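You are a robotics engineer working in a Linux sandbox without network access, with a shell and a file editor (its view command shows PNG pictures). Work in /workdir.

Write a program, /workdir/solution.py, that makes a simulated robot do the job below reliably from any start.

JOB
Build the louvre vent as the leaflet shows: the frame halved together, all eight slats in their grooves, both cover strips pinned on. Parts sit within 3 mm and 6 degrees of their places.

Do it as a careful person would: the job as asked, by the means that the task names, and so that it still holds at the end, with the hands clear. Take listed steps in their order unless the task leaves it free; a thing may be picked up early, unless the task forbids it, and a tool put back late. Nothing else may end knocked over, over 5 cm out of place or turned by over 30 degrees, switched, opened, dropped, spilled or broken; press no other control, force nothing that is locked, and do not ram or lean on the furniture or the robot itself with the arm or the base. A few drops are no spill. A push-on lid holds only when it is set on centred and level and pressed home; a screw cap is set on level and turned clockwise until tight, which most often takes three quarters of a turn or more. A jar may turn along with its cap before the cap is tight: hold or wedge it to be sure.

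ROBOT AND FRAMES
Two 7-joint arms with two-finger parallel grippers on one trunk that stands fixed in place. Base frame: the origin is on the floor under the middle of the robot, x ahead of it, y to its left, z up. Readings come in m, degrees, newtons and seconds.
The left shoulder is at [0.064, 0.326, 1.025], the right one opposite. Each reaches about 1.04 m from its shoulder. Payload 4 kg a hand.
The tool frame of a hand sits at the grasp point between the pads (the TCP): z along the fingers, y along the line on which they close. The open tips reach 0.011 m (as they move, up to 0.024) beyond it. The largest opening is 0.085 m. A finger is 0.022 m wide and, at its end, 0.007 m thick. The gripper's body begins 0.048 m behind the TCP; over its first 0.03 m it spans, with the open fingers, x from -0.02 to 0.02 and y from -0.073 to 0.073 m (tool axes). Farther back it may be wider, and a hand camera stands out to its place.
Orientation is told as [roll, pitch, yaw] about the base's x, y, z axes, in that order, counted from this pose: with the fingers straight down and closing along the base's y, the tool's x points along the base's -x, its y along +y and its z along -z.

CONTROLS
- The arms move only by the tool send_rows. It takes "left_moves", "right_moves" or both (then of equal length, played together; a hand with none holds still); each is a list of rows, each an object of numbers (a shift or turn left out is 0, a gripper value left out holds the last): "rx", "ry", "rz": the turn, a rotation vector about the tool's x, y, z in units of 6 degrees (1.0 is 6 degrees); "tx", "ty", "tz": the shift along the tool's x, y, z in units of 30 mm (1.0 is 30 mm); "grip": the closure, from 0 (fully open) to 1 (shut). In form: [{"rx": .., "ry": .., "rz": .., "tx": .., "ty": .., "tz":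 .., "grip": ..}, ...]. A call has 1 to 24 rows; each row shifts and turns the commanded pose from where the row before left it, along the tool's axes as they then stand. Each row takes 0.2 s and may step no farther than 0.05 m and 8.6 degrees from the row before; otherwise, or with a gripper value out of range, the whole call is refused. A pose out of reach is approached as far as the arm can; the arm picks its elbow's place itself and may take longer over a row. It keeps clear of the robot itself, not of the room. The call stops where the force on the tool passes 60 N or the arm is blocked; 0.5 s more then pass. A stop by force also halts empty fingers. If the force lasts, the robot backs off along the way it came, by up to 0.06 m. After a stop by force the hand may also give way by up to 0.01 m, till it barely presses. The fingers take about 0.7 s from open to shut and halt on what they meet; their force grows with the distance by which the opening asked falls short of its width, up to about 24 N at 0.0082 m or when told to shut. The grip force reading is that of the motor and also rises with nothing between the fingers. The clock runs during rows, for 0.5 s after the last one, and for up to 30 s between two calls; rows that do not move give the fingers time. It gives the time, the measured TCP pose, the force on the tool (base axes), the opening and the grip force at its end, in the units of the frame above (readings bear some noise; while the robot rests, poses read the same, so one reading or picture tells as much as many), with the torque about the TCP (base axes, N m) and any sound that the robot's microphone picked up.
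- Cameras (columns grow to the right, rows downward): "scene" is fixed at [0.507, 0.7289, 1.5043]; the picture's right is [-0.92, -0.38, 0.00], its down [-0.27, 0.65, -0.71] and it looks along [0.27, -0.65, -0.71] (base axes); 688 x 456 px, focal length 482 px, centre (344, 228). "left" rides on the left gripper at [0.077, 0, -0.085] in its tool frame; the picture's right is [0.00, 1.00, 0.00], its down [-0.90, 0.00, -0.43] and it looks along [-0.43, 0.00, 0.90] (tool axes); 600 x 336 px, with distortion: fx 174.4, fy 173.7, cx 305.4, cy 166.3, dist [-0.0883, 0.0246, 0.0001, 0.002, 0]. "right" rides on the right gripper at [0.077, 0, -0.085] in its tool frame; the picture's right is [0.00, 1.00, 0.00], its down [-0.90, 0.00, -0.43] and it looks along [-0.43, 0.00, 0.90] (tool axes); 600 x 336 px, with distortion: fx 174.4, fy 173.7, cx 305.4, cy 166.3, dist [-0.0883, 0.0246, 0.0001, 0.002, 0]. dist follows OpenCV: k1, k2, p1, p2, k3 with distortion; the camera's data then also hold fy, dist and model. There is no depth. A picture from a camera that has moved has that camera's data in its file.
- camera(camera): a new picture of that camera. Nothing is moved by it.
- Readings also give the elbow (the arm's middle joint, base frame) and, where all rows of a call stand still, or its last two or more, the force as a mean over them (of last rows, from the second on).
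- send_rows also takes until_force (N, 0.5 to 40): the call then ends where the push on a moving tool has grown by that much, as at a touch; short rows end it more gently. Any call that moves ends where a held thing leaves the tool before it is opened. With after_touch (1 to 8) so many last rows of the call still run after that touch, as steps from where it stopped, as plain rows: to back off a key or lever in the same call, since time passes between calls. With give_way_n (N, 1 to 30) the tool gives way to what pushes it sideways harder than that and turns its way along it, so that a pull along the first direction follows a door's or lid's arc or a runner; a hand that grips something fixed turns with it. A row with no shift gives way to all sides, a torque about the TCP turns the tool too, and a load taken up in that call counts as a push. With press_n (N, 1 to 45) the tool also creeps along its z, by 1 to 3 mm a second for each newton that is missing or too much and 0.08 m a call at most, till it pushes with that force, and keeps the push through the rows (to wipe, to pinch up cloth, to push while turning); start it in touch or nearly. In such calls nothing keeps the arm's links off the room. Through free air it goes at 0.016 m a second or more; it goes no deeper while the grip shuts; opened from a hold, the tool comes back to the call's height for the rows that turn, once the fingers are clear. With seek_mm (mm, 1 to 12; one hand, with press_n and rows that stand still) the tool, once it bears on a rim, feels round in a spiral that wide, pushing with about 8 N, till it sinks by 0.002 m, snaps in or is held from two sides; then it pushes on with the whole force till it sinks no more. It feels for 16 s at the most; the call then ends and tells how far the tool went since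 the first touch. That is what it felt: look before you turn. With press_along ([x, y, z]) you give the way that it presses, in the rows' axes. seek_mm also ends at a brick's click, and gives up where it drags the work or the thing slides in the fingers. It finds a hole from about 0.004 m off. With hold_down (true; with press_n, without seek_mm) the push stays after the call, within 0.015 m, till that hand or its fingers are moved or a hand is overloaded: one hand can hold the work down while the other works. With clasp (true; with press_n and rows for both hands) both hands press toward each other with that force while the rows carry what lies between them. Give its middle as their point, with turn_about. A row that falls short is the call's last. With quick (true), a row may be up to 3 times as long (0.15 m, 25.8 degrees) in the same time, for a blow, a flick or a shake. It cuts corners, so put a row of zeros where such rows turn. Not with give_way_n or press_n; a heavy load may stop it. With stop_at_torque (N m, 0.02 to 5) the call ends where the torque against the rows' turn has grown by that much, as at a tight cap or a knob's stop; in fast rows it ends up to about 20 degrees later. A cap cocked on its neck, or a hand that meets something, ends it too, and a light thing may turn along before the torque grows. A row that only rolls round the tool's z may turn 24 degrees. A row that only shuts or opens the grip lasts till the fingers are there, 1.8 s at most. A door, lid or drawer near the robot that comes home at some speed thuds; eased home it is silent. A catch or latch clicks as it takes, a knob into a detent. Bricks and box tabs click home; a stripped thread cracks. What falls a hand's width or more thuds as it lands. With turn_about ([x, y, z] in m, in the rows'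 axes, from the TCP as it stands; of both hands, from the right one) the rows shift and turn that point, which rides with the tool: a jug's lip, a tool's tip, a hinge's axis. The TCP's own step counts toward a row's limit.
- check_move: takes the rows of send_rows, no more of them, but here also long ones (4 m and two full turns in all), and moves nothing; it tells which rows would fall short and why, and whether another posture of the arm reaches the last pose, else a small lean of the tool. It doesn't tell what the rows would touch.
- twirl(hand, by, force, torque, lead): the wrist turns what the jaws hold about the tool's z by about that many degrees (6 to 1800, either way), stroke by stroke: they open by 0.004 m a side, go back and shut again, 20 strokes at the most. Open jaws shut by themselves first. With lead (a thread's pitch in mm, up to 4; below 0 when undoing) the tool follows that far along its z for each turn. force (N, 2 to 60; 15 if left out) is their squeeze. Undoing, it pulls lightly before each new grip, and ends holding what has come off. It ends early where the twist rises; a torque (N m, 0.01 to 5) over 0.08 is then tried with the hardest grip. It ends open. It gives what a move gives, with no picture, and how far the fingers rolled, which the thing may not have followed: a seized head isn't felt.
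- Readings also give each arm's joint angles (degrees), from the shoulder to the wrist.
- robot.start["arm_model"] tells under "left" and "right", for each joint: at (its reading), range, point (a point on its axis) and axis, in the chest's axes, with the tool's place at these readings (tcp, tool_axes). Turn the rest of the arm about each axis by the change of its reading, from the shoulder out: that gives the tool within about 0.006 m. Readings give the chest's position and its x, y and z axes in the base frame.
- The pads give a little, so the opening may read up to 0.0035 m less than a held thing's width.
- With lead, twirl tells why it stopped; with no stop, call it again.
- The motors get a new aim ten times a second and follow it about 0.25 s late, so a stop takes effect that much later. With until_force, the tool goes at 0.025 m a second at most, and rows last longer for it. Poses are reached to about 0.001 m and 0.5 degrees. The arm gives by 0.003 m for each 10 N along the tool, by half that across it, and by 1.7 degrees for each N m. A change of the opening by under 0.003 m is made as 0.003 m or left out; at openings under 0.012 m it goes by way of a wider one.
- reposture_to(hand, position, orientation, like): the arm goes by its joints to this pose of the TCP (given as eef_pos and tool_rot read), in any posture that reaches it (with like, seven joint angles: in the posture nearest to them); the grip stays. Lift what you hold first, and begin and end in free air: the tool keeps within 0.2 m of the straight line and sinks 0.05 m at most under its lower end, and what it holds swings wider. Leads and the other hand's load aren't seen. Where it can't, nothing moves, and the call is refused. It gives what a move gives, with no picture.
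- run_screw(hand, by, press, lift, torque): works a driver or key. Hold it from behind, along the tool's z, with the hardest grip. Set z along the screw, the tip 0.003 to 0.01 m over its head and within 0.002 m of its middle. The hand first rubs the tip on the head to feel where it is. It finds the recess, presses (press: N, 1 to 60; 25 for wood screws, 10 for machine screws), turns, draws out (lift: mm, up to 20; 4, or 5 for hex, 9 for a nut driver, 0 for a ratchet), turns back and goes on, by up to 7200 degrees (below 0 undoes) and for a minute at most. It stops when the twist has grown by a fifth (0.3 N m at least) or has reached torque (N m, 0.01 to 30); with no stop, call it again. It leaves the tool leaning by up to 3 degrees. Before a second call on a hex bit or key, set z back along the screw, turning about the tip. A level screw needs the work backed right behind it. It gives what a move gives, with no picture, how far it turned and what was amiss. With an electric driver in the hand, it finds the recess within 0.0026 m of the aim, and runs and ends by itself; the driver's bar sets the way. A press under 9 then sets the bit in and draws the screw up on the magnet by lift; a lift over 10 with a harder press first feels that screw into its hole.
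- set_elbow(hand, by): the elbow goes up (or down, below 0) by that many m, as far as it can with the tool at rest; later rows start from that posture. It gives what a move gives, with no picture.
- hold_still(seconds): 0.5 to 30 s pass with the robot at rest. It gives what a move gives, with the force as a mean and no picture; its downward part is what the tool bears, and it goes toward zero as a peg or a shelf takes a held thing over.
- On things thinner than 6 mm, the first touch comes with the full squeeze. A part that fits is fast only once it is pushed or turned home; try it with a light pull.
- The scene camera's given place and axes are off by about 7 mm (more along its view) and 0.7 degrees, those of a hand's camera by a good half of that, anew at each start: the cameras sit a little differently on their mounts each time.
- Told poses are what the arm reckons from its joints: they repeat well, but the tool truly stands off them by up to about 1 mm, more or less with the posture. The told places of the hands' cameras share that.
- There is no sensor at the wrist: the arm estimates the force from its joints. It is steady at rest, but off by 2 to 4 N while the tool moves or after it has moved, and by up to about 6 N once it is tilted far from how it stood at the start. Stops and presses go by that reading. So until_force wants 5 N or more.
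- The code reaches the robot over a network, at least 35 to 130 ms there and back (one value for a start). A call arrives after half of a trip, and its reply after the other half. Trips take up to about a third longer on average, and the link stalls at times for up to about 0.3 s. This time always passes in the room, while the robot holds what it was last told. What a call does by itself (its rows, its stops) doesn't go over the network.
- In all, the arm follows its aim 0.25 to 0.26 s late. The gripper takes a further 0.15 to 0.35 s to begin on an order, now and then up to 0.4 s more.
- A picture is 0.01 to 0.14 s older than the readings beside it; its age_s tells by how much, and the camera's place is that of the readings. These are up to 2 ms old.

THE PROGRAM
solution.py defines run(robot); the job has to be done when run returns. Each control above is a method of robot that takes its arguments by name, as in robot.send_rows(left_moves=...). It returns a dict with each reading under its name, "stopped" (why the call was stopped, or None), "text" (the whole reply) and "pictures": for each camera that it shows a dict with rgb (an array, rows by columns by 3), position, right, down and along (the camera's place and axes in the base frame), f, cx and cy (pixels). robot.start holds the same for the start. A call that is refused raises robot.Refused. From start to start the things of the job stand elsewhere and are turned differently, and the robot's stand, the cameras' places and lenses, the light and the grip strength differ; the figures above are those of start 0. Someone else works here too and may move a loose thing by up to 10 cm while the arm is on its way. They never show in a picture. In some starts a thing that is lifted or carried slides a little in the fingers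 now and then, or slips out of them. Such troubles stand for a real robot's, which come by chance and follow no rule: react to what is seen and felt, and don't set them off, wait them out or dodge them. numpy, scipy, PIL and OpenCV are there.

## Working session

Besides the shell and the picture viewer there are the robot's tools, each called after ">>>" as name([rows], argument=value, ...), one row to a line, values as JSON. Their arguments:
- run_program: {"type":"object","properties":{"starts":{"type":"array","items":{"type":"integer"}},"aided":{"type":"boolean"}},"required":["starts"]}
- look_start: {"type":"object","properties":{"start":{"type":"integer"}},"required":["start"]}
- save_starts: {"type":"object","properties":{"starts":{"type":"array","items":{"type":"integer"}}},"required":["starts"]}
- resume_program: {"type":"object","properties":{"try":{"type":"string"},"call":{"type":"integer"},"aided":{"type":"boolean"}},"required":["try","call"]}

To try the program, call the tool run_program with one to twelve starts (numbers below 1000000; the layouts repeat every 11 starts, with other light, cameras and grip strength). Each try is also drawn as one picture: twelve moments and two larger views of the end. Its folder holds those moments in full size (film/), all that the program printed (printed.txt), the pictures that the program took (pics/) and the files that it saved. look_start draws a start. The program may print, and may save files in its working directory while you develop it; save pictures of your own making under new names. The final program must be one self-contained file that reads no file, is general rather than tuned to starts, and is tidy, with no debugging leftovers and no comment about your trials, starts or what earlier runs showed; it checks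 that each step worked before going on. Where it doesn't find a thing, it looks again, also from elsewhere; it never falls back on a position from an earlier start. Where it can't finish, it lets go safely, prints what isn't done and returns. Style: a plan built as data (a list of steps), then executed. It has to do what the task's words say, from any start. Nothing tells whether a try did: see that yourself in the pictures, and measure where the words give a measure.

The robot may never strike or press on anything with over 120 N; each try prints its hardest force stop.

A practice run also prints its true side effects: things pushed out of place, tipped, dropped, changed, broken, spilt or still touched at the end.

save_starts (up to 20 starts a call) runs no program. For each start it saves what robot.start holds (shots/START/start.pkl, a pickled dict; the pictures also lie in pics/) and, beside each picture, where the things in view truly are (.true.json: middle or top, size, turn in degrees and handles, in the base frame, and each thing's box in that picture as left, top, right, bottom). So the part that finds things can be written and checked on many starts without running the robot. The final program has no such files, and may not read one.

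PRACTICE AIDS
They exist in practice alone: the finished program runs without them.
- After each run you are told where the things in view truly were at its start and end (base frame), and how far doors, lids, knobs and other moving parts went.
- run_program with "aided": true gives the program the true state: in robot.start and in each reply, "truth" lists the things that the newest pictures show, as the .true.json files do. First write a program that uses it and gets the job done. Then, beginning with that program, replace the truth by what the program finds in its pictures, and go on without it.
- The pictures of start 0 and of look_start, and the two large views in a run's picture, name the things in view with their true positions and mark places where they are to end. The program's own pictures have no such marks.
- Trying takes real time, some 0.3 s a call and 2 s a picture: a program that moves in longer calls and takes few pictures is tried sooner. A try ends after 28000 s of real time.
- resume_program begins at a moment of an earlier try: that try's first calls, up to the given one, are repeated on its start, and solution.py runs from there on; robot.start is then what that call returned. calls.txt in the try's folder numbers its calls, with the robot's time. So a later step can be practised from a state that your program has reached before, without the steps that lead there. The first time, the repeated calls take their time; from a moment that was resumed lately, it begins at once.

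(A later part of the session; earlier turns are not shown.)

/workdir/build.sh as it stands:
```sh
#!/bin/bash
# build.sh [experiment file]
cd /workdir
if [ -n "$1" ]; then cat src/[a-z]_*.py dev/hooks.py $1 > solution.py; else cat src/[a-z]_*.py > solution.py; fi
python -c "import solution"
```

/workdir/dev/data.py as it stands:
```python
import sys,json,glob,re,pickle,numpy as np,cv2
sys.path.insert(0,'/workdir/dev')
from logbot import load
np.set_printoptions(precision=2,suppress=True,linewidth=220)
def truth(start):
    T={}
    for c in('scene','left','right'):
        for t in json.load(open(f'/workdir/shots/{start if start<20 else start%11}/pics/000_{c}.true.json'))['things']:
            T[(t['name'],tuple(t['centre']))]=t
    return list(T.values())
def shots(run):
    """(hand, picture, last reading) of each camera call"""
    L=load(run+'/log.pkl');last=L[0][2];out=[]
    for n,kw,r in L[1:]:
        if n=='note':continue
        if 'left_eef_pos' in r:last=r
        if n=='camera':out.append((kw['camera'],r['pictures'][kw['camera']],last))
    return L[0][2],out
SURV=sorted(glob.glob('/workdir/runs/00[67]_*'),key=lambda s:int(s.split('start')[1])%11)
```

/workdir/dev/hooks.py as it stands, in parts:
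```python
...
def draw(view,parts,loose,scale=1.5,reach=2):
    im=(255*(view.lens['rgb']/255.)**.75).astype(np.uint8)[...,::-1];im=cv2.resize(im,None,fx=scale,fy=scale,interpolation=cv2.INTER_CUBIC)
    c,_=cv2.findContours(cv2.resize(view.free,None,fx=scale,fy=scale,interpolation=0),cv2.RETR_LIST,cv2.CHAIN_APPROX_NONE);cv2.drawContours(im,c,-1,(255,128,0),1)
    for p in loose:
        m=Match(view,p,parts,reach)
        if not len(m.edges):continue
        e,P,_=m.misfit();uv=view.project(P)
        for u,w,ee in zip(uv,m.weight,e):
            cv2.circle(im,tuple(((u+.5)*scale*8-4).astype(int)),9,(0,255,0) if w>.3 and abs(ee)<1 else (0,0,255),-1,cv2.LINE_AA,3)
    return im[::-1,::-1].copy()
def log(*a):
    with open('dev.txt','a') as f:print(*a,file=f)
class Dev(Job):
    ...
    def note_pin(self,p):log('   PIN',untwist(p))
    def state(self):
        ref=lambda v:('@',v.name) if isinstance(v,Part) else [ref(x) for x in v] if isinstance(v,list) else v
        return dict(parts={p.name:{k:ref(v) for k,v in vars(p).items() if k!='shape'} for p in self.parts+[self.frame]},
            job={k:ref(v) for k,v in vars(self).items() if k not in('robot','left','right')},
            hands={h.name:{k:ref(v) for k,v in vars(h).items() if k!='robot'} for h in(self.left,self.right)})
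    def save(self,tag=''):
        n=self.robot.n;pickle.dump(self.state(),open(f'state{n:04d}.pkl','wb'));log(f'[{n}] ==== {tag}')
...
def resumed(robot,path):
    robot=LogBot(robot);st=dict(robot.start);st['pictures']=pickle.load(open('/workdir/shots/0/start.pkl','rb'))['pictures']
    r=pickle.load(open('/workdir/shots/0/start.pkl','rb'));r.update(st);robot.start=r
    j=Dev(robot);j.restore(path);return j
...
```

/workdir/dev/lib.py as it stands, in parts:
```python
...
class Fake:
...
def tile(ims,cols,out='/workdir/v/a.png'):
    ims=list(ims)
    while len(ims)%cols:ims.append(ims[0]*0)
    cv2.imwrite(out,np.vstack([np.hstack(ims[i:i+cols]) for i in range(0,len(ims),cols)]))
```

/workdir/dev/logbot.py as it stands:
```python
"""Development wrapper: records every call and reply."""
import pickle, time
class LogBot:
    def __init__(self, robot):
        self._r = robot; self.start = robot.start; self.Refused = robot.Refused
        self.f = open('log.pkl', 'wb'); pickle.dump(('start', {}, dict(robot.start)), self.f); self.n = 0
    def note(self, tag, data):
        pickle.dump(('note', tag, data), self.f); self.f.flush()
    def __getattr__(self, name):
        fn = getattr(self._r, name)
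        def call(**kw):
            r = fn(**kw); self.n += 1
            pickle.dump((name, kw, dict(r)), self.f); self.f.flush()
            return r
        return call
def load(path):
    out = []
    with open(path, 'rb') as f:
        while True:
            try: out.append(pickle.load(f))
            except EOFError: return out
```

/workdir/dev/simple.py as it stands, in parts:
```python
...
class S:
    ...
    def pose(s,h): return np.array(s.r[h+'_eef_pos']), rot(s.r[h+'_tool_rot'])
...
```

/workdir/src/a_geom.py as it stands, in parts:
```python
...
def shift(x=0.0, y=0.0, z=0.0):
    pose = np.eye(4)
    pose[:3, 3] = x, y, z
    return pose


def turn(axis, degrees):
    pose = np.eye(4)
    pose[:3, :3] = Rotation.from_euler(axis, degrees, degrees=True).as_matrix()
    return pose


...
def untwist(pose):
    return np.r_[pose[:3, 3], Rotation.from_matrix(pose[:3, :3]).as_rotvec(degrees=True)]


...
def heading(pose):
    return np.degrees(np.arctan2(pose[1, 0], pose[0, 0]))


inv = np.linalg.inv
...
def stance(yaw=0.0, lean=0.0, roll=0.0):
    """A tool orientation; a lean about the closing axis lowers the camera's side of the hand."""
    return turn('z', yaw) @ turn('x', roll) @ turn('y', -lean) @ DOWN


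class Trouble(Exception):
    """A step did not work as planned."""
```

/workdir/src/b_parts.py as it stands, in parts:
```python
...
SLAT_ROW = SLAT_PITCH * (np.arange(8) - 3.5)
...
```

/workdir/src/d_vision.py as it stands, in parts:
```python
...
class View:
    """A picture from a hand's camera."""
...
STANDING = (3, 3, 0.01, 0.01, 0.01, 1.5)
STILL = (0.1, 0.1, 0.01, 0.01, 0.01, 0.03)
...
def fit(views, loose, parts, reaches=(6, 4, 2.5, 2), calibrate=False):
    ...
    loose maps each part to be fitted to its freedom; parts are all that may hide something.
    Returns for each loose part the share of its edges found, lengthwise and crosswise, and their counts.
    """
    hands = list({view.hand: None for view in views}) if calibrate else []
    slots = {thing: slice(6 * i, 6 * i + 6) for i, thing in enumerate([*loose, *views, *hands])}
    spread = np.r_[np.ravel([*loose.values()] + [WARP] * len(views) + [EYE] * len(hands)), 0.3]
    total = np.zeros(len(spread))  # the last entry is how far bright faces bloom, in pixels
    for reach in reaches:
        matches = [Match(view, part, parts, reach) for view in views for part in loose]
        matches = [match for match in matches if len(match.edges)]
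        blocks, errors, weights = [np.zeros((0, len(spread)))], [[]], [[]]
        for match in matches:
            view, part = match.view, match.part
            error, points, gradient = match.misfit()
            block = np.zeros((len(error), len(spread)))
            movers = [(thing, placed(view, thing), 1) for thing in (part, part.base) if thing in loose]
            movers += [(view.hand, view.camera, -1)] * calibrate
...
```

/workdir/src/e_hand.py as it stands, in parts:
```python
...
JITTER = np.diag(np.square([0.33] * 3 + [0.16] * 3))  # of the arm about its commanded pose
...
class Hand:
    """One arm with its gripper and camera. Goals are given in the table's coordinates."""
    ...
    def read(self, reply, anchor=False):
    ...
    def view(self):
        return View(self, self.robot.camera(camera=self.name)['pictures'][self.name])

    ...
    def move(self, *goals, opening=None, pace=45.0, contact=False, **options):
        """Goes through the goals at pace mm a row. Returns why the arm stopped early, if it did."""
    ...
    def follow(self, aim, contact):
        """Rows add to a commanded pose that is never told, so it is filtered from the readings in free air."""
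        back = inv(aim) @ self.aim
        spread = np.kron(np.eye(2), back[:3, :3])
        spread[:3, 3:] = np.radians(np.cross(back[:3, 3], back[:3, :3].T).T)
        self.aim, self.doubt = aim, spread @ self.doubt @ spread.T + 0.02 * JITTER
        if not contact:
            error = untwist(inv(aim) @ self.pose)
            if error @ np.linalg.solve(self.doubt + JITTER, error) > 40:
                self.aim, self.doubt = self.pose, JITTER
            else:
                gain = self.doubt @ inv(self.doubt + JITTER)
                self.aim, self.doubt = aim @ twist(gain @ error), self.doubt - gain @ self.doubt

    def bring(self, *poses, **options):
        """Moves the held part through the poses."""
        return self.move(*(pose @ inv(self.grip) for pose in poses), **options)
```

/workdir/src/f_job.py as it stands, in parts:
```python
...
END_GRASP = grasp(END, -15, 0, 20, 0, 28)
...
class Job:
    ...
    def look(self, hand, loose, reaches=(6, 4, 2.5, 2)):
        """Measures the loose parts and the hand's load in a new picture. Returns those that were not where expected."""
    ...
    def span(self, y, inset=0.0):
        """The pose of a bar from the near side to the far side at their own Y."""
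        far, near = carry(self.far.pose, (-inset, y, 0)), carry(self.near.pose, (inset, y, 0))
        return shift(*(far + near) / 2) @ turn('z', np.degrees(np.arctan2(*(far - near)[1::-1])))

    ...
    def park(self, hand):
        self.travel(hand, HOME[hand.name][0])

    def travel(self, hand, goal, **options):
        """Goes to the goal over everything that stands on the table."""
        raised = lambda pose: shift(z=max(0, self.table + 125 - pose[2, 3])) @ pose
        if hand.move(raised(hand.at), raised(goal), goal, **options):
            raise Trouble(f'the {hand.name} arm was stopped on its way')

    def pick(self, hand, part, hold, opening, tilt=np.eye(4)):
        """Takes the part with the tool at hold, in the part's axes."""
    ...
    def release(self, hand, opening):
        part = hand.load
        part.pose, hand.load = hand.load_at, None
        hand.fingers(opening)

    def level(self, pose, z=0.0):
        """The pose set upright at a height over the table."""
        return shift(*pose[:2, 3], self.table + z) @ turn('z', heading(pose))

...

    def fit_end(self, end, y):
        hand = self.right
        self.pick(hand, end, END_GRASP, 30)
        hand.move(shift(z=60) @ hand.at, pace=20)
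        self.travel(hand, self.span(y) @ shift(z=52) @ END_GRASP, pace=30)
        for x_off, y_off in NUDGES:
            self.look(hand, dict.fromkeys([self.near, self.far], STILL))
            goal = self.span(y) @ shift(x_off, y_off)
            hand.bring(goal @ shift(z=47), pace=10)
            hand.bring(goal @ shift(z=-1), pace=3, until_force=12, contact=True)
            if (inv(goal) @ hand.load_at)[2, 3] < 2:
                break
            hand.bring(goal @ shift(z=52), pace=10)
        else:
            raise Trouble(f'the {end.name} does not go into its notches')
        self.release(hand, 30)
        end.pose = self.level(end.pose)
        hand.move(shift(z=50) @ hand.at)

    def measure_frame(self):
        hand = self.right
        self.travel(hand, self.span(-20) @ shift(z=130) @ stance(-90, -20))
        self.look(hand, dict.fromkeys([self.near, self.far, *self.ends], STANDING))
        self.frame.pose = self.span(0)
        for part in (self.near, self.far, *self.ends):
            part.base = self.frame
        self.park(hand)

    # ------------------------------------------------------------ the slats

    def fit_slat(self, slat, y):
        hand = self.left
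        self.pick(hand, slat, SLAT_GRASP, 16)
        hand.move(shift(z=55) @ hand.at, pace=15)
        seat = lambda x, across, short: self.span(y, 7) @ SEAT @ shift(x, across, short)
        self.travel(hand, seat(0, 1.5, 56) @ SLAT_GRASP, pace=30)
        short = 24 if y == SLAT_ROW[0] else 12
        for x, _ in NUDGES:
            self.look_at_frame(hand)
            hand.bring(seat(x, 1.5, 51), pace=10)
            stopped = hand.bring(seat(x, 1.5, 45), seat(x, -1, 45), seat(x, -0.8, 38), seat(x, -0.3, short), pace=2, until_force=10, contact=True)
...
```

```bash
cd /workdir; python - <<'E'
p='src/f_job.py';s=open(p).read()
a=s.index("    def fit_end(");b=s.index("    # ------------------------------------------------------------ the slats")
s=s[:a]+'''    def fit_end(self, end, y):
        """The joints have no lead-in, so the end is tilted into the sides' notches and then slid until it drops."""
        hand = self.right
        self.pick(hand, end, END_GRASP, 30)
        hand.move(shift(z=60) @ hand.at, pace=20)
        joint = lambda: self.level(shift(*self.span(y)[:3, 3]) @ turn('z', heading(self.near.pose)))
        self.travel(hand, joint() @ shift(z=52) @ END_GRASP, pace=30)
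        self.look(hand, dict.fromkeys([self.near, self.far], STILL))
        tilted = lambda tilt, across, z: joint() @ shift(-3, across - 10, z) @ turn('x', tilt) @ shift(y=10)
        hand.bring(tilted(15, 3, 48), pace=10)
        hand.bring(tilted(15, 3, 41.4), pace=3)
        if hand.bring(tilted(15, -1, 41.4), tilted(10, -2, 41.4), tilted(5, -3, 41.4), tilted(0, -4, 41),
                      tilted(0, -4, 36), tilted(0, 0.3, 30), tilted(0, 0, 25), pace=2, until_force=10, contact=True):
            raise Trouble(f'the {end.name} does not go into its notches')
        self.release(hand, 30)
        hand.move(shift(z=30) @ hand.at)
        self.debug(hand)
        tip = lambda x, z: joint() @ shift(-104 - 9.7 + x, 0, z) @ stance(0, 28) @ shift(z=-24)
        hand.move(tip(-8, 85), opening=0)
        hand.move(tip(-8, 52))
        self.debug(hand)
        hand.move(tip(2, 36), pace=1, until_force=10, contact=True)
        self.debug(hand)
        hand.move(tip(-8, 40), tip(-8, 85))
        end.pose = joint()
        top = lambda z: joint() @ shift(0, 0, z + 5.2) @ stance(0, 28) @ shift(z=-24)
        hand.move(top(75))
        hand.move(top(42), pace=4, until_force=12, contact=True)
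        self.note_pin(inv(top(44)) @ inv(hand.warp) @ hand.pose)
        self.measure_frame(y / 2)

    def measure_frame(self, y=0):
        hand = self.right
        self.travel(hand, self.span(y) @ shift(z=130) @ stance(-90, -20))
        self.look(hand, dict.fromkeys([self.near, self.far, *self.ends], STANDING), (9, 6, 4, 2.5, 2))

    def close_frame(self):
        self.frame.pose = self.span(0)
        for part in (self.near, self.far, *self.ends):
            part.base = self.frame
        self.park(self.right)

'''+s[b:]
open(p,'w').write(s)
p='src/d_vision.py';s=open(p).read()
s=s.replace("for view in views for part in loose]","for view in views for part in loose if len(part.shape.edges)]")
open(p,'w').write(s)
p='dev/hooks.py';s=open(p).read()
s=s.replace("    def state(self):","    def debug(self,hand):\n        v=hand.view();cv2.imwrite(f'fit{self.robot.n:04d}.jpg',draw(v,[],[]));log(f'[{self.robot.n}] picture')\n    def state(self):")
open(p,'w').write(s)
p='src/e_hand.py';s=open(p).read()
s=s.replace("""            if error @ np.linalg.solve(self.doubt + JITTER, error) > 40:""","""            if error @ np.linalg.solve(self.doubt + JITTER, error) > 150:""")
open(p,'w').write(s)
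E
cat > dev/exp4.py <<'E'
def run(robot):
    j=resumed(robot,'/workdir/runs/011_start0/state0048.pkl')
    for e,y in zip(j.ends,(140,-140)):
        j.fit_end(e,y);j.save(e.name);log('rel',untwist(inv(j.far.pose@shift(-160))@j.near.pose),untwist(inv(j.span(y))@e.pose))
    j.close_frame();j.save('frame')
    for s,y in zip(j.slats[:2],SLAT_ROW[::-1]):j.fit_slat(s,y);j.save(s.name)
E
./build.sh dev/exp4.py
```

```text
(no output)
```

>>> resume_program(try="runs/011_start0", call=48, aided=true)

```text
start 0: the program crashed; ended at 174 s after 57 calls; force stops 0; side effects: vent slat8 is still touched; picture: runs/012_start0/film.png
truly, at the start (base frame, m): far vent side middle [0.849, -0.017, 0.762], turned -93.0 degrees; near vent side middle [0.565, 0.029, 0.762], turned -94.0 degrees; vent end middle [0.797, -0.232, 0.762], turned -95.0 degrees; cover strip middle [0.755, -0.345, 0.746], turned -2.0 degrees; vent end middle [0.721, -0.297, 0.762], turned -90.0 degrees; cover strip middle [0.768, -0.446, 0.746], turned 6.0 degrees; louvre slat middle [0.773, 0.446, 0.769], turned -98.0 degrees; louvre slat middle [0.769, 0.418, 0.769], turned -98.0 degrees; louvre slat middle [0.766, 0.389, 0.769], turned -98.0 degrees; louvre slat middle [0.762, 0.36, 0.769], turned -98.0 degrees; louvre slat middle [0.758, 0.331, 0.769], turned -98.0 degrees; louvre slat middle [0.754, 0.303, 0.769], turned -98.0 degrees; louvre slat middle [0.75, 0.274, 0.769], turned -98.0 degrees; louvre slat middle [0.746, 0.245, 0.769], turned -98.0 degrees; headed pin middle [0.606, 0.396, 0.769], turned -94.0 degrees; headed pin middle [0.603, 0.358, 0.769], turned -94.0 degrees
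truly, at the end (base frame, m): far vent side middle [0.731, 0.03, 0.762], turned -97.0 degrees; near vent side middle [0.573, 0.05, 0.762], turned -97.0 degrees; vent end middle [0.668, 0.179, 0.762], turned -97.0 degrees; cover strip middle [0.755, -0.345, 0.746], turned -2.0 degrees; vent end middle [0.636, -0.099, 0.762], turned -97.0 degrees; cover strip middle [0.768, -0.446, 0.746], turned 6.0 degrees; louvre slat middle [0.773, 0.446, 0.769], turned -98.0 degrees; louvre slat middle [0.769, 0.418, 0.769], turned -98.0 degrees; louvre slat middle [0.766, 0.389, 0.769], turned -98.0 degrees; louvre slat middle [0.762, 0.36, 0.769], turned -98.0 degrees; louvre slat middle [0.758, 0.331, 0.769], turned -98.0 degrees; louvre slat middle [0.754, 0.303, 0.769], turned -98.0 degrees; louvre slat middle [0.75, 0.274, 0.769], turned -98.0 degrees; louvre slat middle [0.66, 0.108, 0.812], turned -97.0 degrees; headed pin middle [0.606, 0.396, 0.769], turned -94.0 degrees; headed pin middle [0.603, 0.358, 0.769], turned -94.0 degrees
Traceback (most recent call last):
  File "solution.py", line 872, in run
    for s,y in zip(j.slats[:2],SLAT_ROW[::-1]):j.fit_slat(s,y);j.save(s.name)
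                                               ~~~~~~~~~~^^^^^
  File "solution.py", line 766, in fit_slat
    self.look_at_frame(hand)
    ~~~~~~~~~~~~~~~~~~^^^^^^
  File "solution.py", line 641, in look_at_frame
    return self.look(hand, {self.frame: STANDING, self.near: STILL, self.far: RACKING, **dict(loose)})
           ~~~~~~~~~^^^^^^^^^^^^^^^^^^^^^^^^^^^^^^^^^^^^^^^^^^^^^^^^^^^^^^^^^^^^^^^^^^^^^^^^^^^^^^^^^^
  File "solution.py", line 627, in look
    self.note(view, loose, before, tally)
    ~~~~~~~~~^^^^^^^^^^^^^^^^^^^^^^^^^^^^
  File "solution.py", line 837, in note
    cv2.imwrite(f'fit{n:04d}.jpg',draw(view,self.parts,loose))
                                  ~~~~^^^^^^^^^^^^^^^^^^^^^^^
  File "solution.py", line 826, in draw
    m=Match(view,p,parts,reach)
  File "solution.py", line 251, in __init__
    keep = view.shows(view.project(points)) & (norm(points, axis=1) < 420)
           ~~~~~~~~~~^^^^^^^^^^^^^^^^^^^^^^
  File "solution.py", line 212, in shows
    return sample(self.free, pixels) == 255
           ~~~~~~^^^^^^^^^^^^^^^^^^^
  File "solution.py", line 221, in sample
    return cv2.remap(image, *grid, cv2.INTER_LINEAR).reshape(pixels.shape[:-1] + image.shape[2:])
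           ~~~~~~~~~^^^^^^^^^^^^^^^^^^^^^^^^^^^^^^^^
cv2.error: OpenCV(4.12.0) /io/opencv/modules/imgproc/src/imgwarp.cpp:1703: error: (-215:Assertion failed) !_map1.empty() in function 'remap'
```

```bash
cd /workdir; sed -i 's/    for p in loose:\n        m=Match/X/; s/^    for p in loose:$/    for p in [p for p in loose if len(p.shape.edges)]:/' dev/hooks.py; cut -c1-175 runs/012_start0/dev.txt | sed -n '6,200p'; ls runs/012_start0/*.jpg | tr '\n' ' '
```

```text
[54]   move right [ 770.6 -228.1  845.2] err [ 0.06  0.01  0.06  0.01  0.18 -0.17] F [-1.1  1.3 -2.2] w 19.9 st 586 
[55]   move right [639.7 182.7 839.9] err [-1.62  1.27 -2.06 -0.47 -0.3  -0.13] F [-1.   0.6 -0.7] w 19.9 st 687 
[56] look right warp [ 0.29 -0.25 -0.18  0.08 -0.08 -0.07]
       near side  [-0.01  0.    0.   -0.    0.   -0.  ] [[75, 75], [31, 34]] 
       far side  [-0.01  0.01 -0.   -0.   -0.    0.  ] [[99, 103], [38, 57]] 
       end 1 HELD [ 0.16  0.23  0.27 -0.32 -0.11 -0.14] [[19, 32], [29, 53]] MISSED
[57]   move right [635.  172.8 832.9] err [ 0.17 -0.51  1.15  0.24  0.26 -0.12] F [-0.5  0.7 -2.9] w 19.9 st 623 
[58]   move right [634.4 173.8 826.8] err [ 0.67  0.53  0.61 -0.02 -0.24 -0.18] F [-1.4  0.3 -1.8] w 19.9 st 620 
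[59]   move right [634.9 182.  808.9] err [ 1.13 -0.07  0.68  0.17  0.03 -0.01] F [-0.3  1.1 -1.7] w 19.9 st 685 
[61]   move right [634.6 182.1 838.6] err [ 1.58 -0.06  0.78  0.12  0.23 -0.1 ] F [-0.5  0.8 -1.9] w 30.4 st 688 
[62] picture
[63]   move right [532.4 193.4 845.7] err [ 0.5   0.    0.24  0.02  0.03 -0.1 ] F [-0.7  0.7 -2. ] w 0.0 st 638 
[64]   move right [531.8 193.5 812.8] err [ 0.95  0.1  -0.11  0.12  0.12 -0.1 ] F [-1.2  0.3 -2. ] w 0.0 st 635 
[65] picture
[66]   move right [543.1 192.8 797.2] err [-0.42  0.66  0.15  0.17  0.13 -0.01] F [-0.8  1.1  0.2] w 0.0 st 639 
[67] picture
[68]   move right [532.9 193.2 845.7] err [ 0.04 -0.14  0.49  0.07  0.23 -0.01] F [-0.6  0.9 -2.2] w 0.0 st 639 
[69]   move right [655.  179.4 841.6] err [-1.41 -0.52  0.28  0.07  0.23 -0.01] F [-0.3  0.4 -0.8] w 0.0 st 699 
[70]   move right [654.7 180.  810.2] err [-1.87  0.11 -1.28  0.07  0.03 -0.01] F [-1.1  0.8  1.8] w 0.0 st 695 
   PIN [-0.93  0.11  0.48  0.07  0.03 -0.01]
[71]   move right [658.1 108.9 871. ] err [ 0.07  0.74 -1.13 -0.06  0.01 -0.05] F [-1.4  0.2 -0.3] w 0.0 st 689 
[72] look right warp [ 0.07  0.03 -0.12 -0.01  0.02  0.01]
       near side  [-0.31  0.51 -0.   -0.    0.   -0.83] [[46, 46], [21, 27]] 
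       far side  [ 1.51 -1.15 -0.   -0.    0.   -0.38] [[44, 44], [27, 27]] 
       end 1  [ 2.54 -0.09  0.   -0.   -0.   -0.11] [[69, 82], [21, 22]] 
       end 2  [0. 0. 0. 0. 0. 0.] [[0, 0], [0, 0]] MISSED
[72] ==== end 1
rel [-1.53 -0.17  0.    0.    0.   -0.63] [ 0.46  0.23  0.   -0.   -0.    0.03]
[73]   move right [ 694.3 -297.4  841.3] err [-0.3  -0.23 -0.77 -0.03 -0.18 -0.02] F [-1.1  0.7 -1.6] w 30.0 st 497 
[74] look right warp [ 0.01  0.1  -0.07 -0.03  0.    0.  ]
       end 2  [ 0.07  0.43  0.   -0.   -0.   -0.17] [[70, 82], [22, 22]] 
[75]   move right [ 694.5 -296.3  816. ] err [-0.34  0.29 -0.48 -0.04 -0.17 -0.08] F [ 0.   0.6 -0.9] w 30.0 st 493 
[76]   move right [ 693.5 -296.4  784.7] err [ 1.17  0.2   0.19 -0.04 -0.07 -0.08] F [-0.2  1.3 -0.9] w 30.0 st 490 
[78]   move right [ 693.6 -297.1  844.9] err [ 0.63 -0.53  0.   -0.03  0.02 -0.1 ] F [ 0.9  0.6 -3.3] w 19.9 st 498 
[79]   move right [608.6 -96.7 837. ] err [-0.17  0.06  0.51 -0.04  0.13  0.1 ] F [ 0.4 -0.2 -1.6] w 19.9 st 484 
[80] look right warp [ 0.97  0.4   0.01  0.12  0.09 -0.02]
       near side  [ 0.03  0.1   0.   -0.    0.    0.01] [[72, 73], [35, 35]] 
       far side  [-0.02 -0.04 -0.    0.   -0.    0.  ] [[87, 89], [33, 51]] 
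       end 2 HELD [ 0.39  0.25 -0.08 -0.16 -0.05 -0.22] [[18, 29], [32, 53]] 
[81]   move right [ 603.1 -104.   832.9] err [ 0.43  0.1   0.72 -0.35  0.13 -0.07] F [-0.3  0.9 -1.7] w 19.9 st 432 
[82]   move right [ 603.3 -103.9  826.8] err [ 0.04  0.34  0.41 -0.25  0.13 -0.07] F [-1.5  1.  -1.7] w 19.9 st 431 
[83]   move right [604.2 -95.4 809.3] err [ 0.16  0.1   0.42  0.04 -0.19  0.2 ] F [ 0.2  1.  -1.3] w 19.9 st 475 
[85]   move right [604.3 -95.4 839.4] err [0.08 0.14 0.35 0.14 0.11 0.03] F [-0.1  1.1 -2.6] w 30.4 st 481 
[86] picture
[87]   move right [502.9 -82.7 846.5] err [-0.23 -0.06  0.19 -0.1  -0.02 -0.09] F [-0.9  1.  -1.1] w 0.0 st 410 
[88]   move right [502.4 -82.4 813.1] err [ 0.37  0.16  0.33 -0.06  0.08 -0.  ] F [-0.7  0.1 -1.1] w 0.0 st 404 
[89] picture
[90]   move right [512.6 -83.1 800. ] err [-1.21  0.69 -2.14 -0.16 -0.12 -0.  ] F [-2.6 -0.5  3.9] w 0.0 st 408 
[91] picture
[92]   move right [503.1 -81.8 845.9] err [-0.03  0.86  0.76 -0.2  -0.02 -0.09] F [-1.   0.1 -1. ] w 0.0 st 410 
[93]   move right [623.9 -97.5 841.2] err [-0.3  -0.04  0.51 -0.06  0.28 -0.  ] F [-0.7  0.  -1.8] w 0.0 st 498 
[94]   move right [623.7 -97.7 810.3] err [-1.19 -0.29 -1.4  -0.06 -0.02 -0.  ] F [-1.6 -0.8  2.1] w 0.0 st 492 
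   PIN [-0.25 -0.29  0.37 -0.06 -0.02 -0.  ]
[95]   move right [643.1 -29.5 871. ] err [ 0.11  0.34 -0.87 -0.16 -0.04  0.09] F [-1.2 -0.4 -0.4] w 0.0 st 618 
[96] look right warp [ 0.04 -0.01 -0.23  0.01 -0.03  0.  ]
       near side  [1.9  1.68 0.   0.   0.   0.39] [[104, 104], [42, 42]] 
       far side  [ 0.4   0.09 -0.   -0.   -0.   -0.11] [[103, 103], [42, 45]] 
       end 1  [ 0.    0.06  0.   -0.    0.   -0.65] [[4, 8], [0, 0]] MISSED
       end 2  [-0.  0.  0.  0.  0.  0.] [[0, 0], [0, 0]] MISSED
[96] ==== end 2
rel [ 0.02  1.24  0.01 -0.    0.   -0.12] [-1.5  -0.89 -0.01  0.    0.   -0.06]
[97]   move right [ 479.  -399.4 1020. ] err [ 1.01 -0.61  0.19 -0.22 -0.03  0.19] F [-0.1  0.5  0.3] w 0.0 st 521 
[97] ==== frame
[98]   move left [714.9 249.9 852.8] err [ 0.89 -0.18  0.59  0.15  0.    0.08] F [0.4 0.5 0.5] w 16.1 st 524 
[99] look left warp [ 0.    0.05 -0.03 -0.01 -0.    0.  ]
       slat 1  [ 0.26 -0.01  0.    0.   -0.   -0.19] [[24, 31], [6, 6]] 
[100]   move left [715.6 250.1 827.9] err [ 0.54  0.02  0.75  0.01  0.01 -0.17] F [-0.2  0.4  0. ] w 16.1 st 520 
[101]   move left [715.5 250.1 798.4] err [ 0.4   0.    0.26  0.11  0.01 -0.17] F [-0.6  0.4  0.4] w 16.1 st 517 
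[103]   move left [715.8 249.6 853.7] err [-0.17 -0.44  0.12  0.09 -0.   -0.15] F [ 0.4  0.2 -0.2] w 7.9 st 525 
[104]   move left [627.2  95.8 836.6] err [-0.99 -0.16 -0.75  0.16 -0.34 -0.16] F [ 0.1  0.2 -0.6] w 7.9 st 548 
runs/012_start0/fit0050.jpg runs/012_start0/fit0056.jpg runs/012_start0/fit0062.jpg runs/012_start0/fit0065.jpg runs/012_start0/fit0067.jpg runs/012_start0/fit0072.jpg runs/012_start0/fit0074.jpg runs/012_start0/fit0080.jpg runs/012_start0/fit0086.jpg runs/012_start0/fit0089.jpg runs/012_start0/fit0091.jpg runs/012_start0/fit0096.jpg runs/012_start0/fit0099.jpg 
```

```bash
cd /workdir; cat > fits.py <<'E'
import sys,glob,cv2,numpy as np
run=sorted(glob.glob(f'/workdir/runs/{sys.argv[1]}*'))[-1]
ims=[];N=sys.argv[2:];cols=1 if len(N)==1 else 2 if len(N)<=4 else 3
for n in N:
    im=cv2.imread(f'{run}/fit{int(n):04d}.jpg')
    if cols==3:im=cv2.resize(im,(600,336),interpolation=cv2.INTER_AREA)
    cv2.putText(im,n,(5,20),0,.7,(0,255,255),2);ims.append(im)
while len(ims)%cols:ims.append(ims[0]*0)
cv2.imwrite('/workdir/v/a.png',np.vstack([np.hstack(ims[i:i+cols]) for i in range(0,len(ims),cols)]))
E
python fits.py 012 56 62 65 67 86 89 91 96 99
```

```text
(no output)
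```

View /workdir/v/a.png

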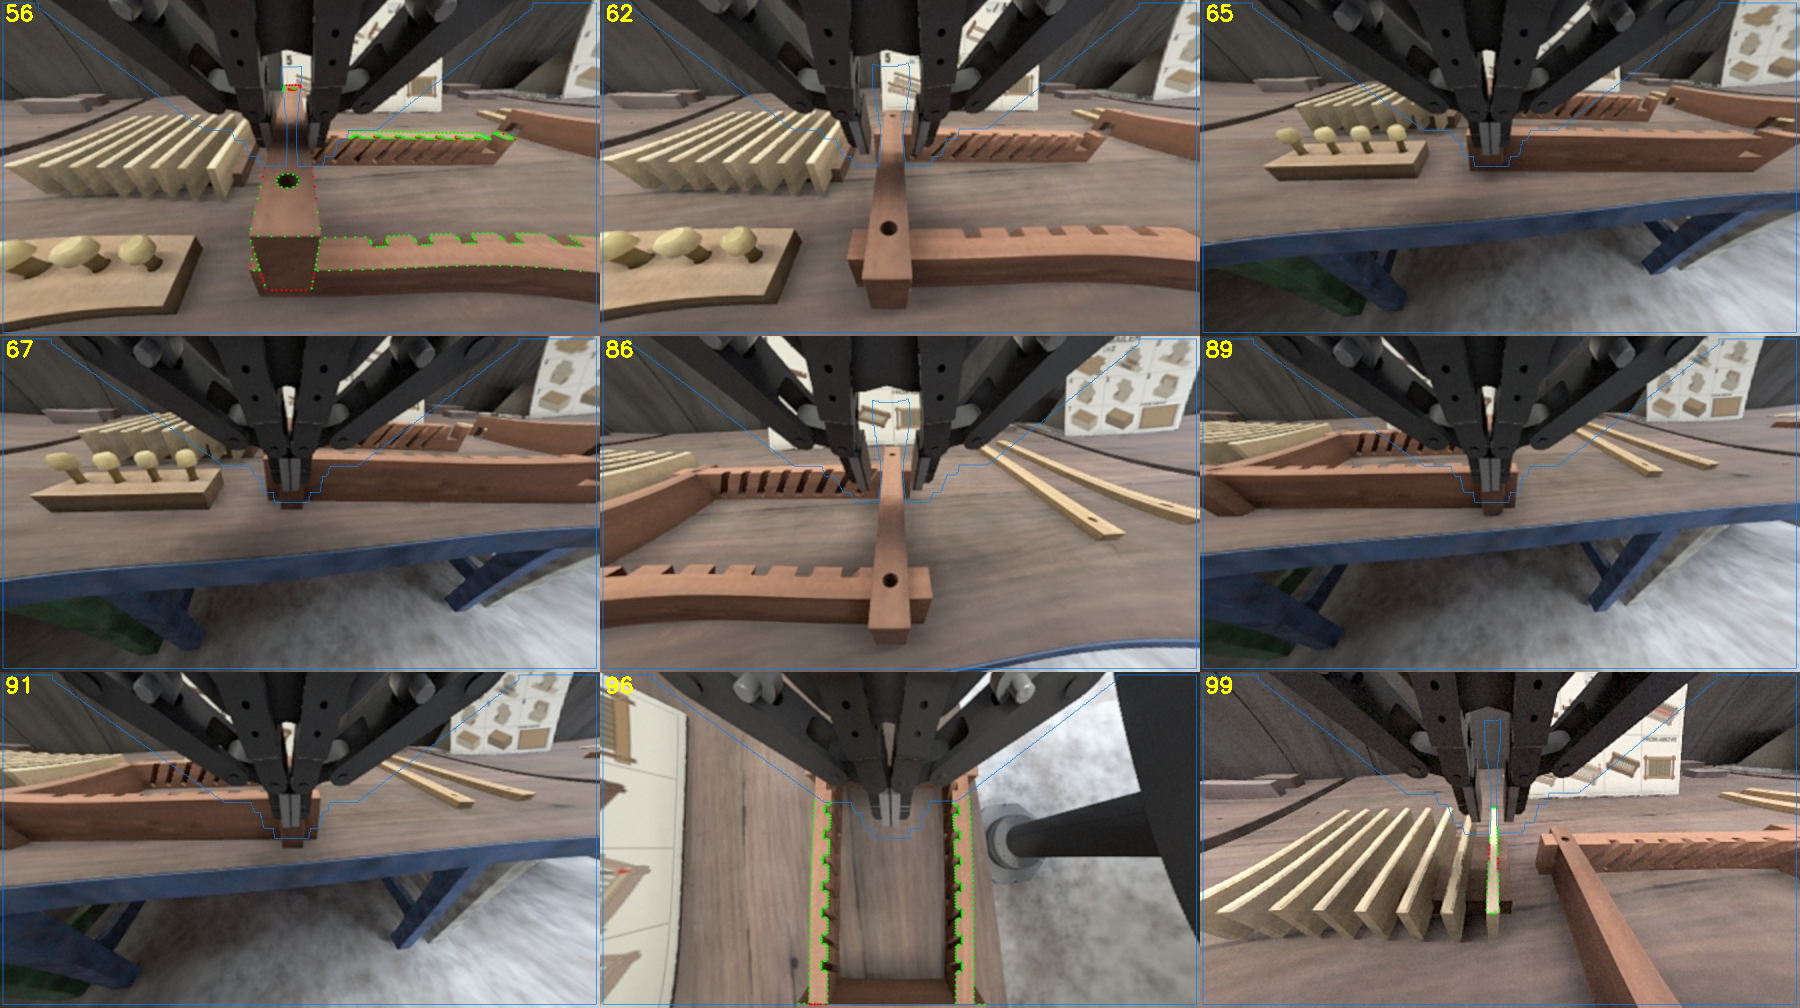

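```bash
cd /workdir; cat > dev/t9.py <<'E'
from lib import *
def views_of(run,state,off=0):
    s=pickle.load(open(state,'rb'));st=pickle.load(open('/workdir/shots/0/start.pkl','rb'));H={h:Hand(Fake(st),h) for h in('left','right')}
    for h in H:H[h].eye=s['hands'][h]['eye'];H[h].margin=4
    L=load(run+'/log.pkl');V={};last=L[0][2]
    for i,(n,kw,r) in enumerate(L[1:],1+off):
        if 'left_eef_pos' in r:last=r
        if n=='camera':H[kw['camera']].read(last);V[i]=View(H[kw['camera']],r['pictures'][kw['camera']]);V[i].truth=r.get('truth')
    return s,V
if __name__=='__main__':
    s,V=views_of('/workdir/runs/012_start0','/workdir/runs/011_start0/state0048.pkl',48)
    for n in (56,62,65,67,86,89,91):print(n,[(t['name'],t['centre']) for t in V[n].truth if 'vent' in t['name']])
    ims=[cv2.resize((255*(V[n].lens['rgb']/255.)**.7).astype(np.uint8)[::-1,::-1,::-1][170:336,200:400],None,fx=4,fy=4,interpolation=cv2.INTER_CUBIC) for n in(62,86)];tile(ims,2)
E
cd dev; python t9.py
```

```text
56 [('far vent side', [0.73, 0.031, 0.762]), ('near vent side', [0.571, 0.047, 0.762]), ('vent end', [0.666, 0.18, 0.817]), ('vent end', [0.721, -0.297, 0.762])]
62 [('far vent side', [0.731, 0.03, 0.762]), ('near vent side', [0.571, 0.048, 0.762]), ('vent end', [0.661, 0.179, 0.784]), ('vent end', [0.721, -0.297, 0.762])]
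65 [('far vent side', [0.731, 0.03, 0.762]), ('near vent side', [0.571, 0.048, 0.762]), ('vent end', [0.661, 0.179, 0.784]), ('vent end', [0.721, -0.297, 0.762])]
67 [('far vent side', [0.731, 0.03, 0.762]), ('near vent side', [0.571, 0.048, 0.762]), ('vent end', [0.668, 0.178, 0.762]), ('vent end', [0.721, -0.297, 0.762])]
86 [('far vent side', [0.731, 0.03, 0.762]), ('near vent side', [0.572, 0.049, 0.762]), ('vent end', [0.668, 0.178, 0.762]), ('vent end', [0.633, -0.099, 0.775])]
89 [('far vent side', [0.731, 0.03, 0.762]), ('near vent side', [0.572, 0.049, 0.762]), ('vent end', [0.668, 0.178, 0.762]), ('vent end', [0.633, -0.099, 0.775])]
91 [('far vent side', [0.731, 0.03, 0.762]), ('near vent side', [0.573, 0.05, 0.762]), ('vent end', [0.668, 0.179, 0.762]), ('vent end', [0.636, -0.099, 0.762])]
```

View /workdir/v/a.png

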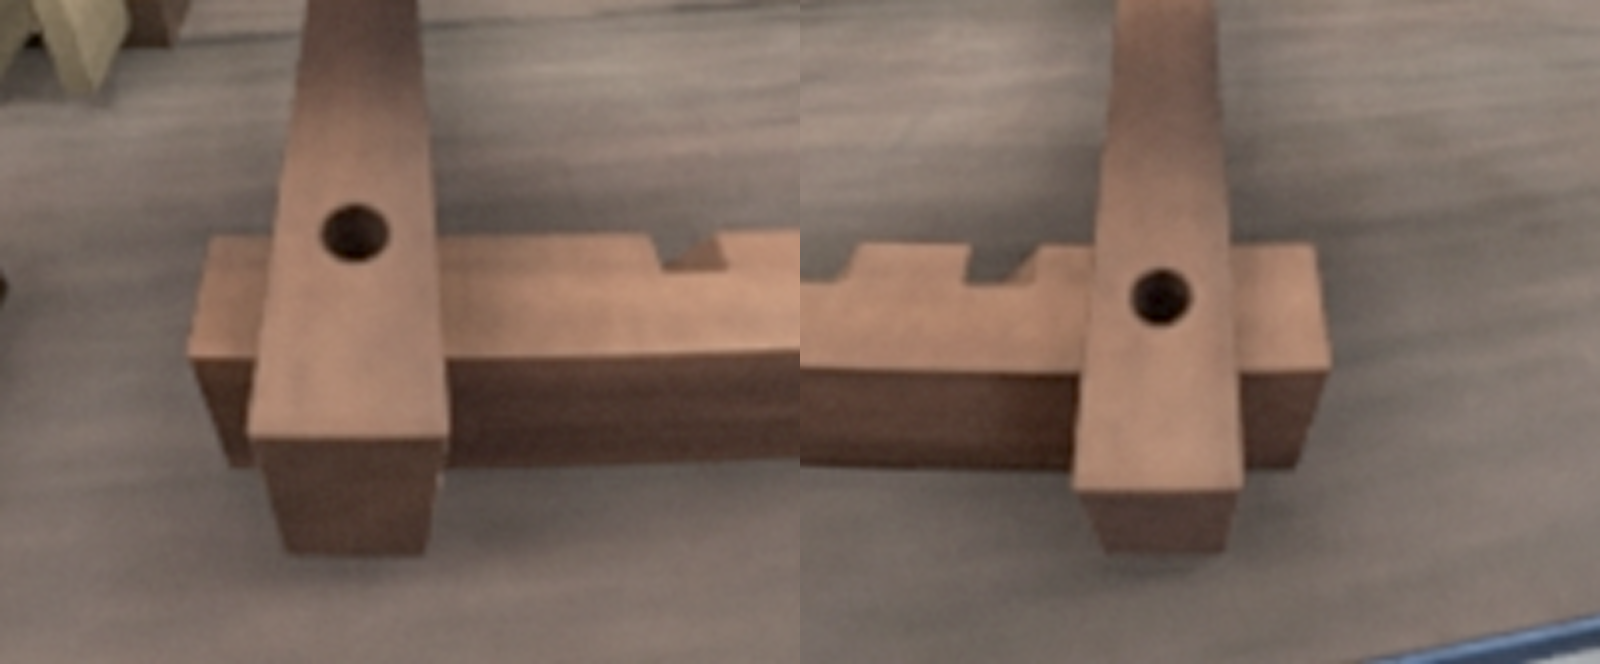

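```bash
cd /workdir; tail -12 runs/012_start0/calls.txt | cut -c1-100; cat > dev/exp4.py <<'E'
def run(robot):
    j=resumed(robot,'/workdir/runs/012_start0/state0097.pkl')
    for s,y in zip(j.slats,SLAT_ROW[::-1]):j.fit_slat(s,y);j.save(s.name)
E
./build.sh dev/exp4.py
```

```text
94 156.7 s send_rows
95 160.4 s send_rows
96 160.5 s camera
97 163.5 s send_rows
98 166.4 s send_rows
99 166.4 s camera
100 167.4 s send_rows
101 169.1 s send_rows
102 170.3 s send_rows
103 171.8 s send_rows
104 173.9 s send_rows
105 174.0 s camera
```

>>> resume_program(try="runs/012_start0", call=97, aided=true)

```text
start 0: the program ran to its end; ended at 329 s after 104 calls; force stops 0; side effects: none; picture: runs/013_start0/film.png
truly, at the start (base frame, m): far vent side middle [0.849, -0.017, 0.762], turned -93.0 degrees; near vent side middle [0.565, 0.029, 0.762], turned -94.0 degrees; vent end middle [0.797, -0.232, 0.762], turned -95.0 degrees; cover strip middle [0.755, -0.345, 0.746], turned -2.0 degrees; vent end middle [0.721, -0.297, 0.762], turned -90.0 degrees; cover strip middle [0.768, -0.446, 0.746], turned 6.0 degrees; louvre slat middle [0.773, 0.446, 0.769], turned -98.0 degrees; louvre slat middle [0.769, 0.418, 0.769], turned -98.0 degrees; louvre slat middle [0.766, 0.389, 0.769], turned -98.0 degrees; louvre slat middle [0.762, 0.36, 0.769], turned -98.0 degrees; louvre slat middle [0.758, 0.331, 0.769], turned -98.0 degrees; louvre slat middle [0.754, 0.303, 0.769], turned -98.0 degrees; louvre slat middle [0.75, 0.274, 0.769], turned -98.0 degrees; louvre slat middle [0.746, 0.245, 0.769], turned -98.0 degrees; headed pin middle [0.606, 0.396, 0.769], turned -94.0 degrees; headed pin middle [0.603, 0.358, 0.769], turned -94.0 degrees
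truly, at the end (base frame, m): far vent side middle [0.731, 0.031, 0.762], turned -97.0 degrees; near vent side middle [0.572, 0.05, 0.762], turned -97.0 degrees; vent end middle [0.668, 0.179, 0.762], turned -97.0 degrees; cover strip middle [0.755, -0.345, 0.746], turned -2.0 degrees; vent end middle [0.635, -0.099, 0.762], turned -97.0 degrees; cover strip middle [0.768, -0.446, 0.746], turned 6.0 degrees; louvre slat middle [0.639, -0.06, 0.764], turned -97.0 degrees; louvre slat middle [0.643, -0.032, 0.764], turned -97.0 degrees; louvre slat middle [0.645, -0.003, 0.764], turned -97.0 degrees; louvre slat middle [0.649, 0.026, 0.764], turned -97.0 degrees; louvre slat middle [0.652, 0.055, 0.764], turned -97.0 degrees; louvre slat middle [0.656, 0.084, 0.764], turned -97.0 degrees; louvre slat middle [0.66, 0.112, 0.764], turned -97.0 degrees; louvre slat middle [0.663, 0.141, 0.764], turned -97.0 degrees; headed pin middle [0.606, 0.396, 0.769], turned -94.0 degrees; headed pin middle [0.603, 0.358, 0.769], turned -94.0 degrees
```

```bash
cd /workdir; cut -c1-150 runs/013_start0/dev.txt | sed -n '1,26p'; grep -E "HELD|stopped|MISSED|====|frame|far side" runs/013_start0/dev.txt | cut -c1-130 | tail -62; ls runs/013_start0/*.jpg | sed 's/.*fit//' | tr '\n' ' '
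```

```text
[98]   move left [715.4 248.9 853. ] err [ 0.24 -1.1   0.71 -0.06  0.3   0.08] F [0.3 0.3 0.6] w 16.1 st 526 
[99] look left warp [-0.    0.09 -0.07 -0.04 -0.    0.  ]
       slat 1  [-0.02 -0.23  0.    0.   -0.   -0.47] [[30, 32], [6, 6]] 
[100]   move left [715.8 249.7 829. ] err [-0.38 -0.27  0.11 -0.04  0.14  0.11] F [-0.1  1.   0.7] w 16.1 st 521 
[101]   move left [715.5 249.5 798.1] err [ 0.3  -0.51  0.77 -0.04  0.24  0.11] F [-0.3  0.   0.7] w 16.1 st 518 
[103]   move left [715.7 250.  853.2] err [-0.    0.12  0.63 -0.05  0.2   0.1 ] F [ 0.5  0.6 -0.1] w 7.9 st 526 
[104]   move left [626.9  96.4 834.9] err [ 0.19 -0.72  0.64 -0.09  0.14 -0.25] F [ 0.2  0.1 -0.6] w 7.9 st 550 
[105] look left warp [ 0.46  0.51 -0.37  0.    0.01  0.01]
       frame  [0.41 0.49 0.   0.   0.   0.24] [[0, 0], [0, 0]] 
       near side  [0.42 0.17 0.   0.   0.   0.24] [[82, 86], [36, 45]] 
       far side  [ 0.42 -0.06 -0.   -0.    0.    0.24] [[8, 8], [8, 10]] 
       slat 1 HELD [ 2.95  0.33  1.83  0.07 -2.39 -0.42] [[2, 4], [23, 31]] MISSED
[106]   move left [626.7  99.9 832.3] err [ 0.14  0.12 -0.76 -0.12 -0.07 -0.36] F [ 0.3  0.  -1.7] w 7.9 st 547 
[107]   move left [629.3 120.7 798.8] err [ 0.37 -0.13 -0.36 -0.09 -0.13 -0.29] F [ 0.  -0.2 -0.2] w 7.9 st 534 
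[109]   move left [626.7  98.2 831.2] err [-0.25 -0.39 -0.84  0.07 -0.04  0.07] F [1.7 0.5 0. ] w 12.0 st 547 
[110] look left warp [ 0.55  0.62 -0.46 -0.04  0.03  0.  ]
       frame  [-0.16  0.09  0.    0.    0.    0.03] [[0, 0], [0, 0]] 
       near side  [-0.16  0.05  0.    0.    0.    0.02] [[83, 85], [39, 45]] 
       far side  [-0.16  0.07 -0.    0.    0.    0.03] [[7, 7], [8, 9]] 
       slat 1  [-0.21  0.09 -2.95 -0.03 -0.92 -0.04] [[26, 26], [0, 0]] 
[110] ==== slat 1
[111]   move left [718.7 278.7 855. ] err [ 0.4   0.01 -0.32  0.06 -0.06  0.07] F [-0.1 -0.7 -0.2] w 16.1 st 525 
[112] look left warp [ 0.01  0.14 -0.1  -0.05  0.    0.  ]
       slat 2  [ 0.02  0.31  0.   -0.   -0.   -0.14] [[28, 33], [6, 6]] 
[113]   move left [719.4 278.6 829.1] err [-0.16 -0.39 -0.02  0.03 -0.05  0.05] F [ 1.  -0.5  0.1] w 16.1 st 521 
[114]   move left [718.  278.9 798.6] err [ 1.36 -0.28 -0.27 -0.07  0.05  0.05] F [0.6 0.8 1.1] w 16.1 st 517 
       frame  [0.41 0.49 0.   0.   0.   0.24] [[0, 0], [0, 0]] 
       far side  [ 0.42 -0.06 -0.   -0.    0.    0.24] [[8, 8], [8, 10]] 
       slat 1 HELD [ 2.95  0.33  1.83  0.07 -2.39 -0.42] [[2, 4], [23, 31]] MISSED
       frame  [-0.16  0.09  0.    0.    0.    0.03] [[0, 0], [0, 0]] 
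       far side  [-0.16  0.07 -0.    0.    0.    0.03] [[7, 7], [8, 9]] 
[110] ==== slat 1
       frame  [ 0.09  0.    0.   -0.    0.   -0.03] [[0, 0], [0, 0]] 
       far side  [ 0.09  0.39 -0.   -0.    0.   -0.03] [[14, 14], [12, 15]] 
       slat 2 HELD [ 1.82  0.34  3.74 -0.05 -2.87 -0.42] [[1, 2], [29, 31]] MISSED
       frame  [-0.16  0.21  0.   -0.    0.   -0.  ] [[0, 0], [0, 0]] 
       far side  [-0.16 -0.05 -0.   -0.    0.   -0.  ] [[13, 13], [11, 15]] 
[123] ==== slat 2
       frame  [-0.09 -0.45  0.    0.    0.    0.03] [[0, 0], [0, 0]] 
       far side  [-0.09  0.11 -0.   -0.    0.    0.03] [[27, 28], [15, 21]] 
       slat 3 HELD [ 1.9   0.37  1.96  0.2  -2.18 -0.47] [[2, 4], [27, 31]] MISSED
       frame  [-0.39  0.1   0.   -0.    0.   -0.03] [[0, 0], [0, 0]] 
       far side  [-0.39  0.31 -0.   -0.    0.   -0.03] [[23, 25], [13, 20]] 
[136] ==== slat 3
       frame  [ 0.07  0.02  0.   -0.    0.    0.06] [[0, 0], [0, 0]] 
       far side  [ 0.07  0.56 -0.   -0.    0.    0.06] [[41, 42], [14, 27]] 
       slat 4 HELD [ 2.85  0.32  1.47  0.17 -1.93 -0.4 ] [[3, 4], [23, 31]] MISSED
       frame  [-0.26 -0.12  0.   -0.    0.   -0.06] [[0, 0], [0, 0]] 
       far side  [-0.26  0.13 -0.   -0.    0.   -0.06] [[37, 38], [16, 27]] 
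[149] ==== slat 4
       frame  [-0.25 -0.28  0.   -0.    0.    0.02] [[0, 0], [0, 0]] 
       far side  [-0.25 -0.2  -0.   -0.    0.    0.02] [[53, 56], [18, 33]] 
       slat 5 HELD [ 1.9   0.34  2.76  0.15 -2.34 -0.43] [[1, 3], [25, 31]] MISSED
       frame  [ 0.18  0.25  0.   -0.    0.    0.02] [[0, 0], [0, 0]] 
       far side  [ 0.18  0.11 -0.   -0.    0.    0.02] [[49, 52], [18, 33]] 
[162] ==== slat 5
       frame  [-0.22 -0.03  0.   -0.    0.   -0.01] [[0, 0], [0, 0]] 
       far side  [-0.22  0.24 -0.   -0.    0.   -0.01] [[63, 70], [21, 39]] 
       slat 6 HELD [-0.94  0.28  2.18  0.07  0.28 -0.36] [[1, 2], [31, 31]] MISSED
       frame  [ 0.09 -0.27  0.   -0.    0.   -0.02] [[0, 0], [0, 0]] 
       far side  [ 0.09 -0.17 -0.   -0.    0.   -0.02] [[60, 66], [20, 39]] 
[175] ==== slat 6
       frame  [-0.03 -0.02  0.   -0.    0.    0.02] [[0, 0], [0, 0]] 
       far side  [-0.03  0.45 -0.   -0.    0.    0.03] [[73, 82], [23, 45]] 
       slat 7 HELD [ 1.84  0.29  3.66  0.29 -3.07 -0.39] [[2, 3], [26, 31]] MISSED
       frame  [-0.19  0.13  0.   -0.    0.   -0.03] [[0, 0], [0, 0]] 
       far side  [-0.19  0.2  -0.   -0.    0.   -0.03] [[72, 80], [23, 45]] 
[188] ==== slat 7
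       frame  [-0.17 -0.05  0.   -0.    0.    0.08] [[0, 0], [0, 0]] 
       far side  [-0.18  0.21 -0.   -0.    0.    0.08] [[86, 96], [25, 51]] MISSED
       slat 8 HELD [ 1.45  0.32  3.12  0.36 -2.36 -0.43] [[2, 2], [22, 31]] MISSED
       frame  [ 0.02  0.85  0.   -0.    0.   -0.07] [[0, 0], [0, 0]] 
       far side  [ 0.02  0.74 -0.   -0.    0.   -0.07] [[84, 94], [25, 51]] MISSED
[201] ==== slat 8
0099.jpg 0105.jpg 0110.jpg 0112.jpg 0118.jpg 0123.jpg 0125.jpg 0131.jpg 0136.jpg 0138.jpg 0144.jpg 0149.jpg 0151.jpg 0157.jpg 0162.jpg 0164.jpg 0170.jpg 0175.jpg 0177.jpg 0183.jpg 0188.jpg 0190.jpg 0196.jpg 0201.jpg 
```

```bash
cd /workdir; python fits.py 013 105 110 196 201
```

```text
(no output)
```

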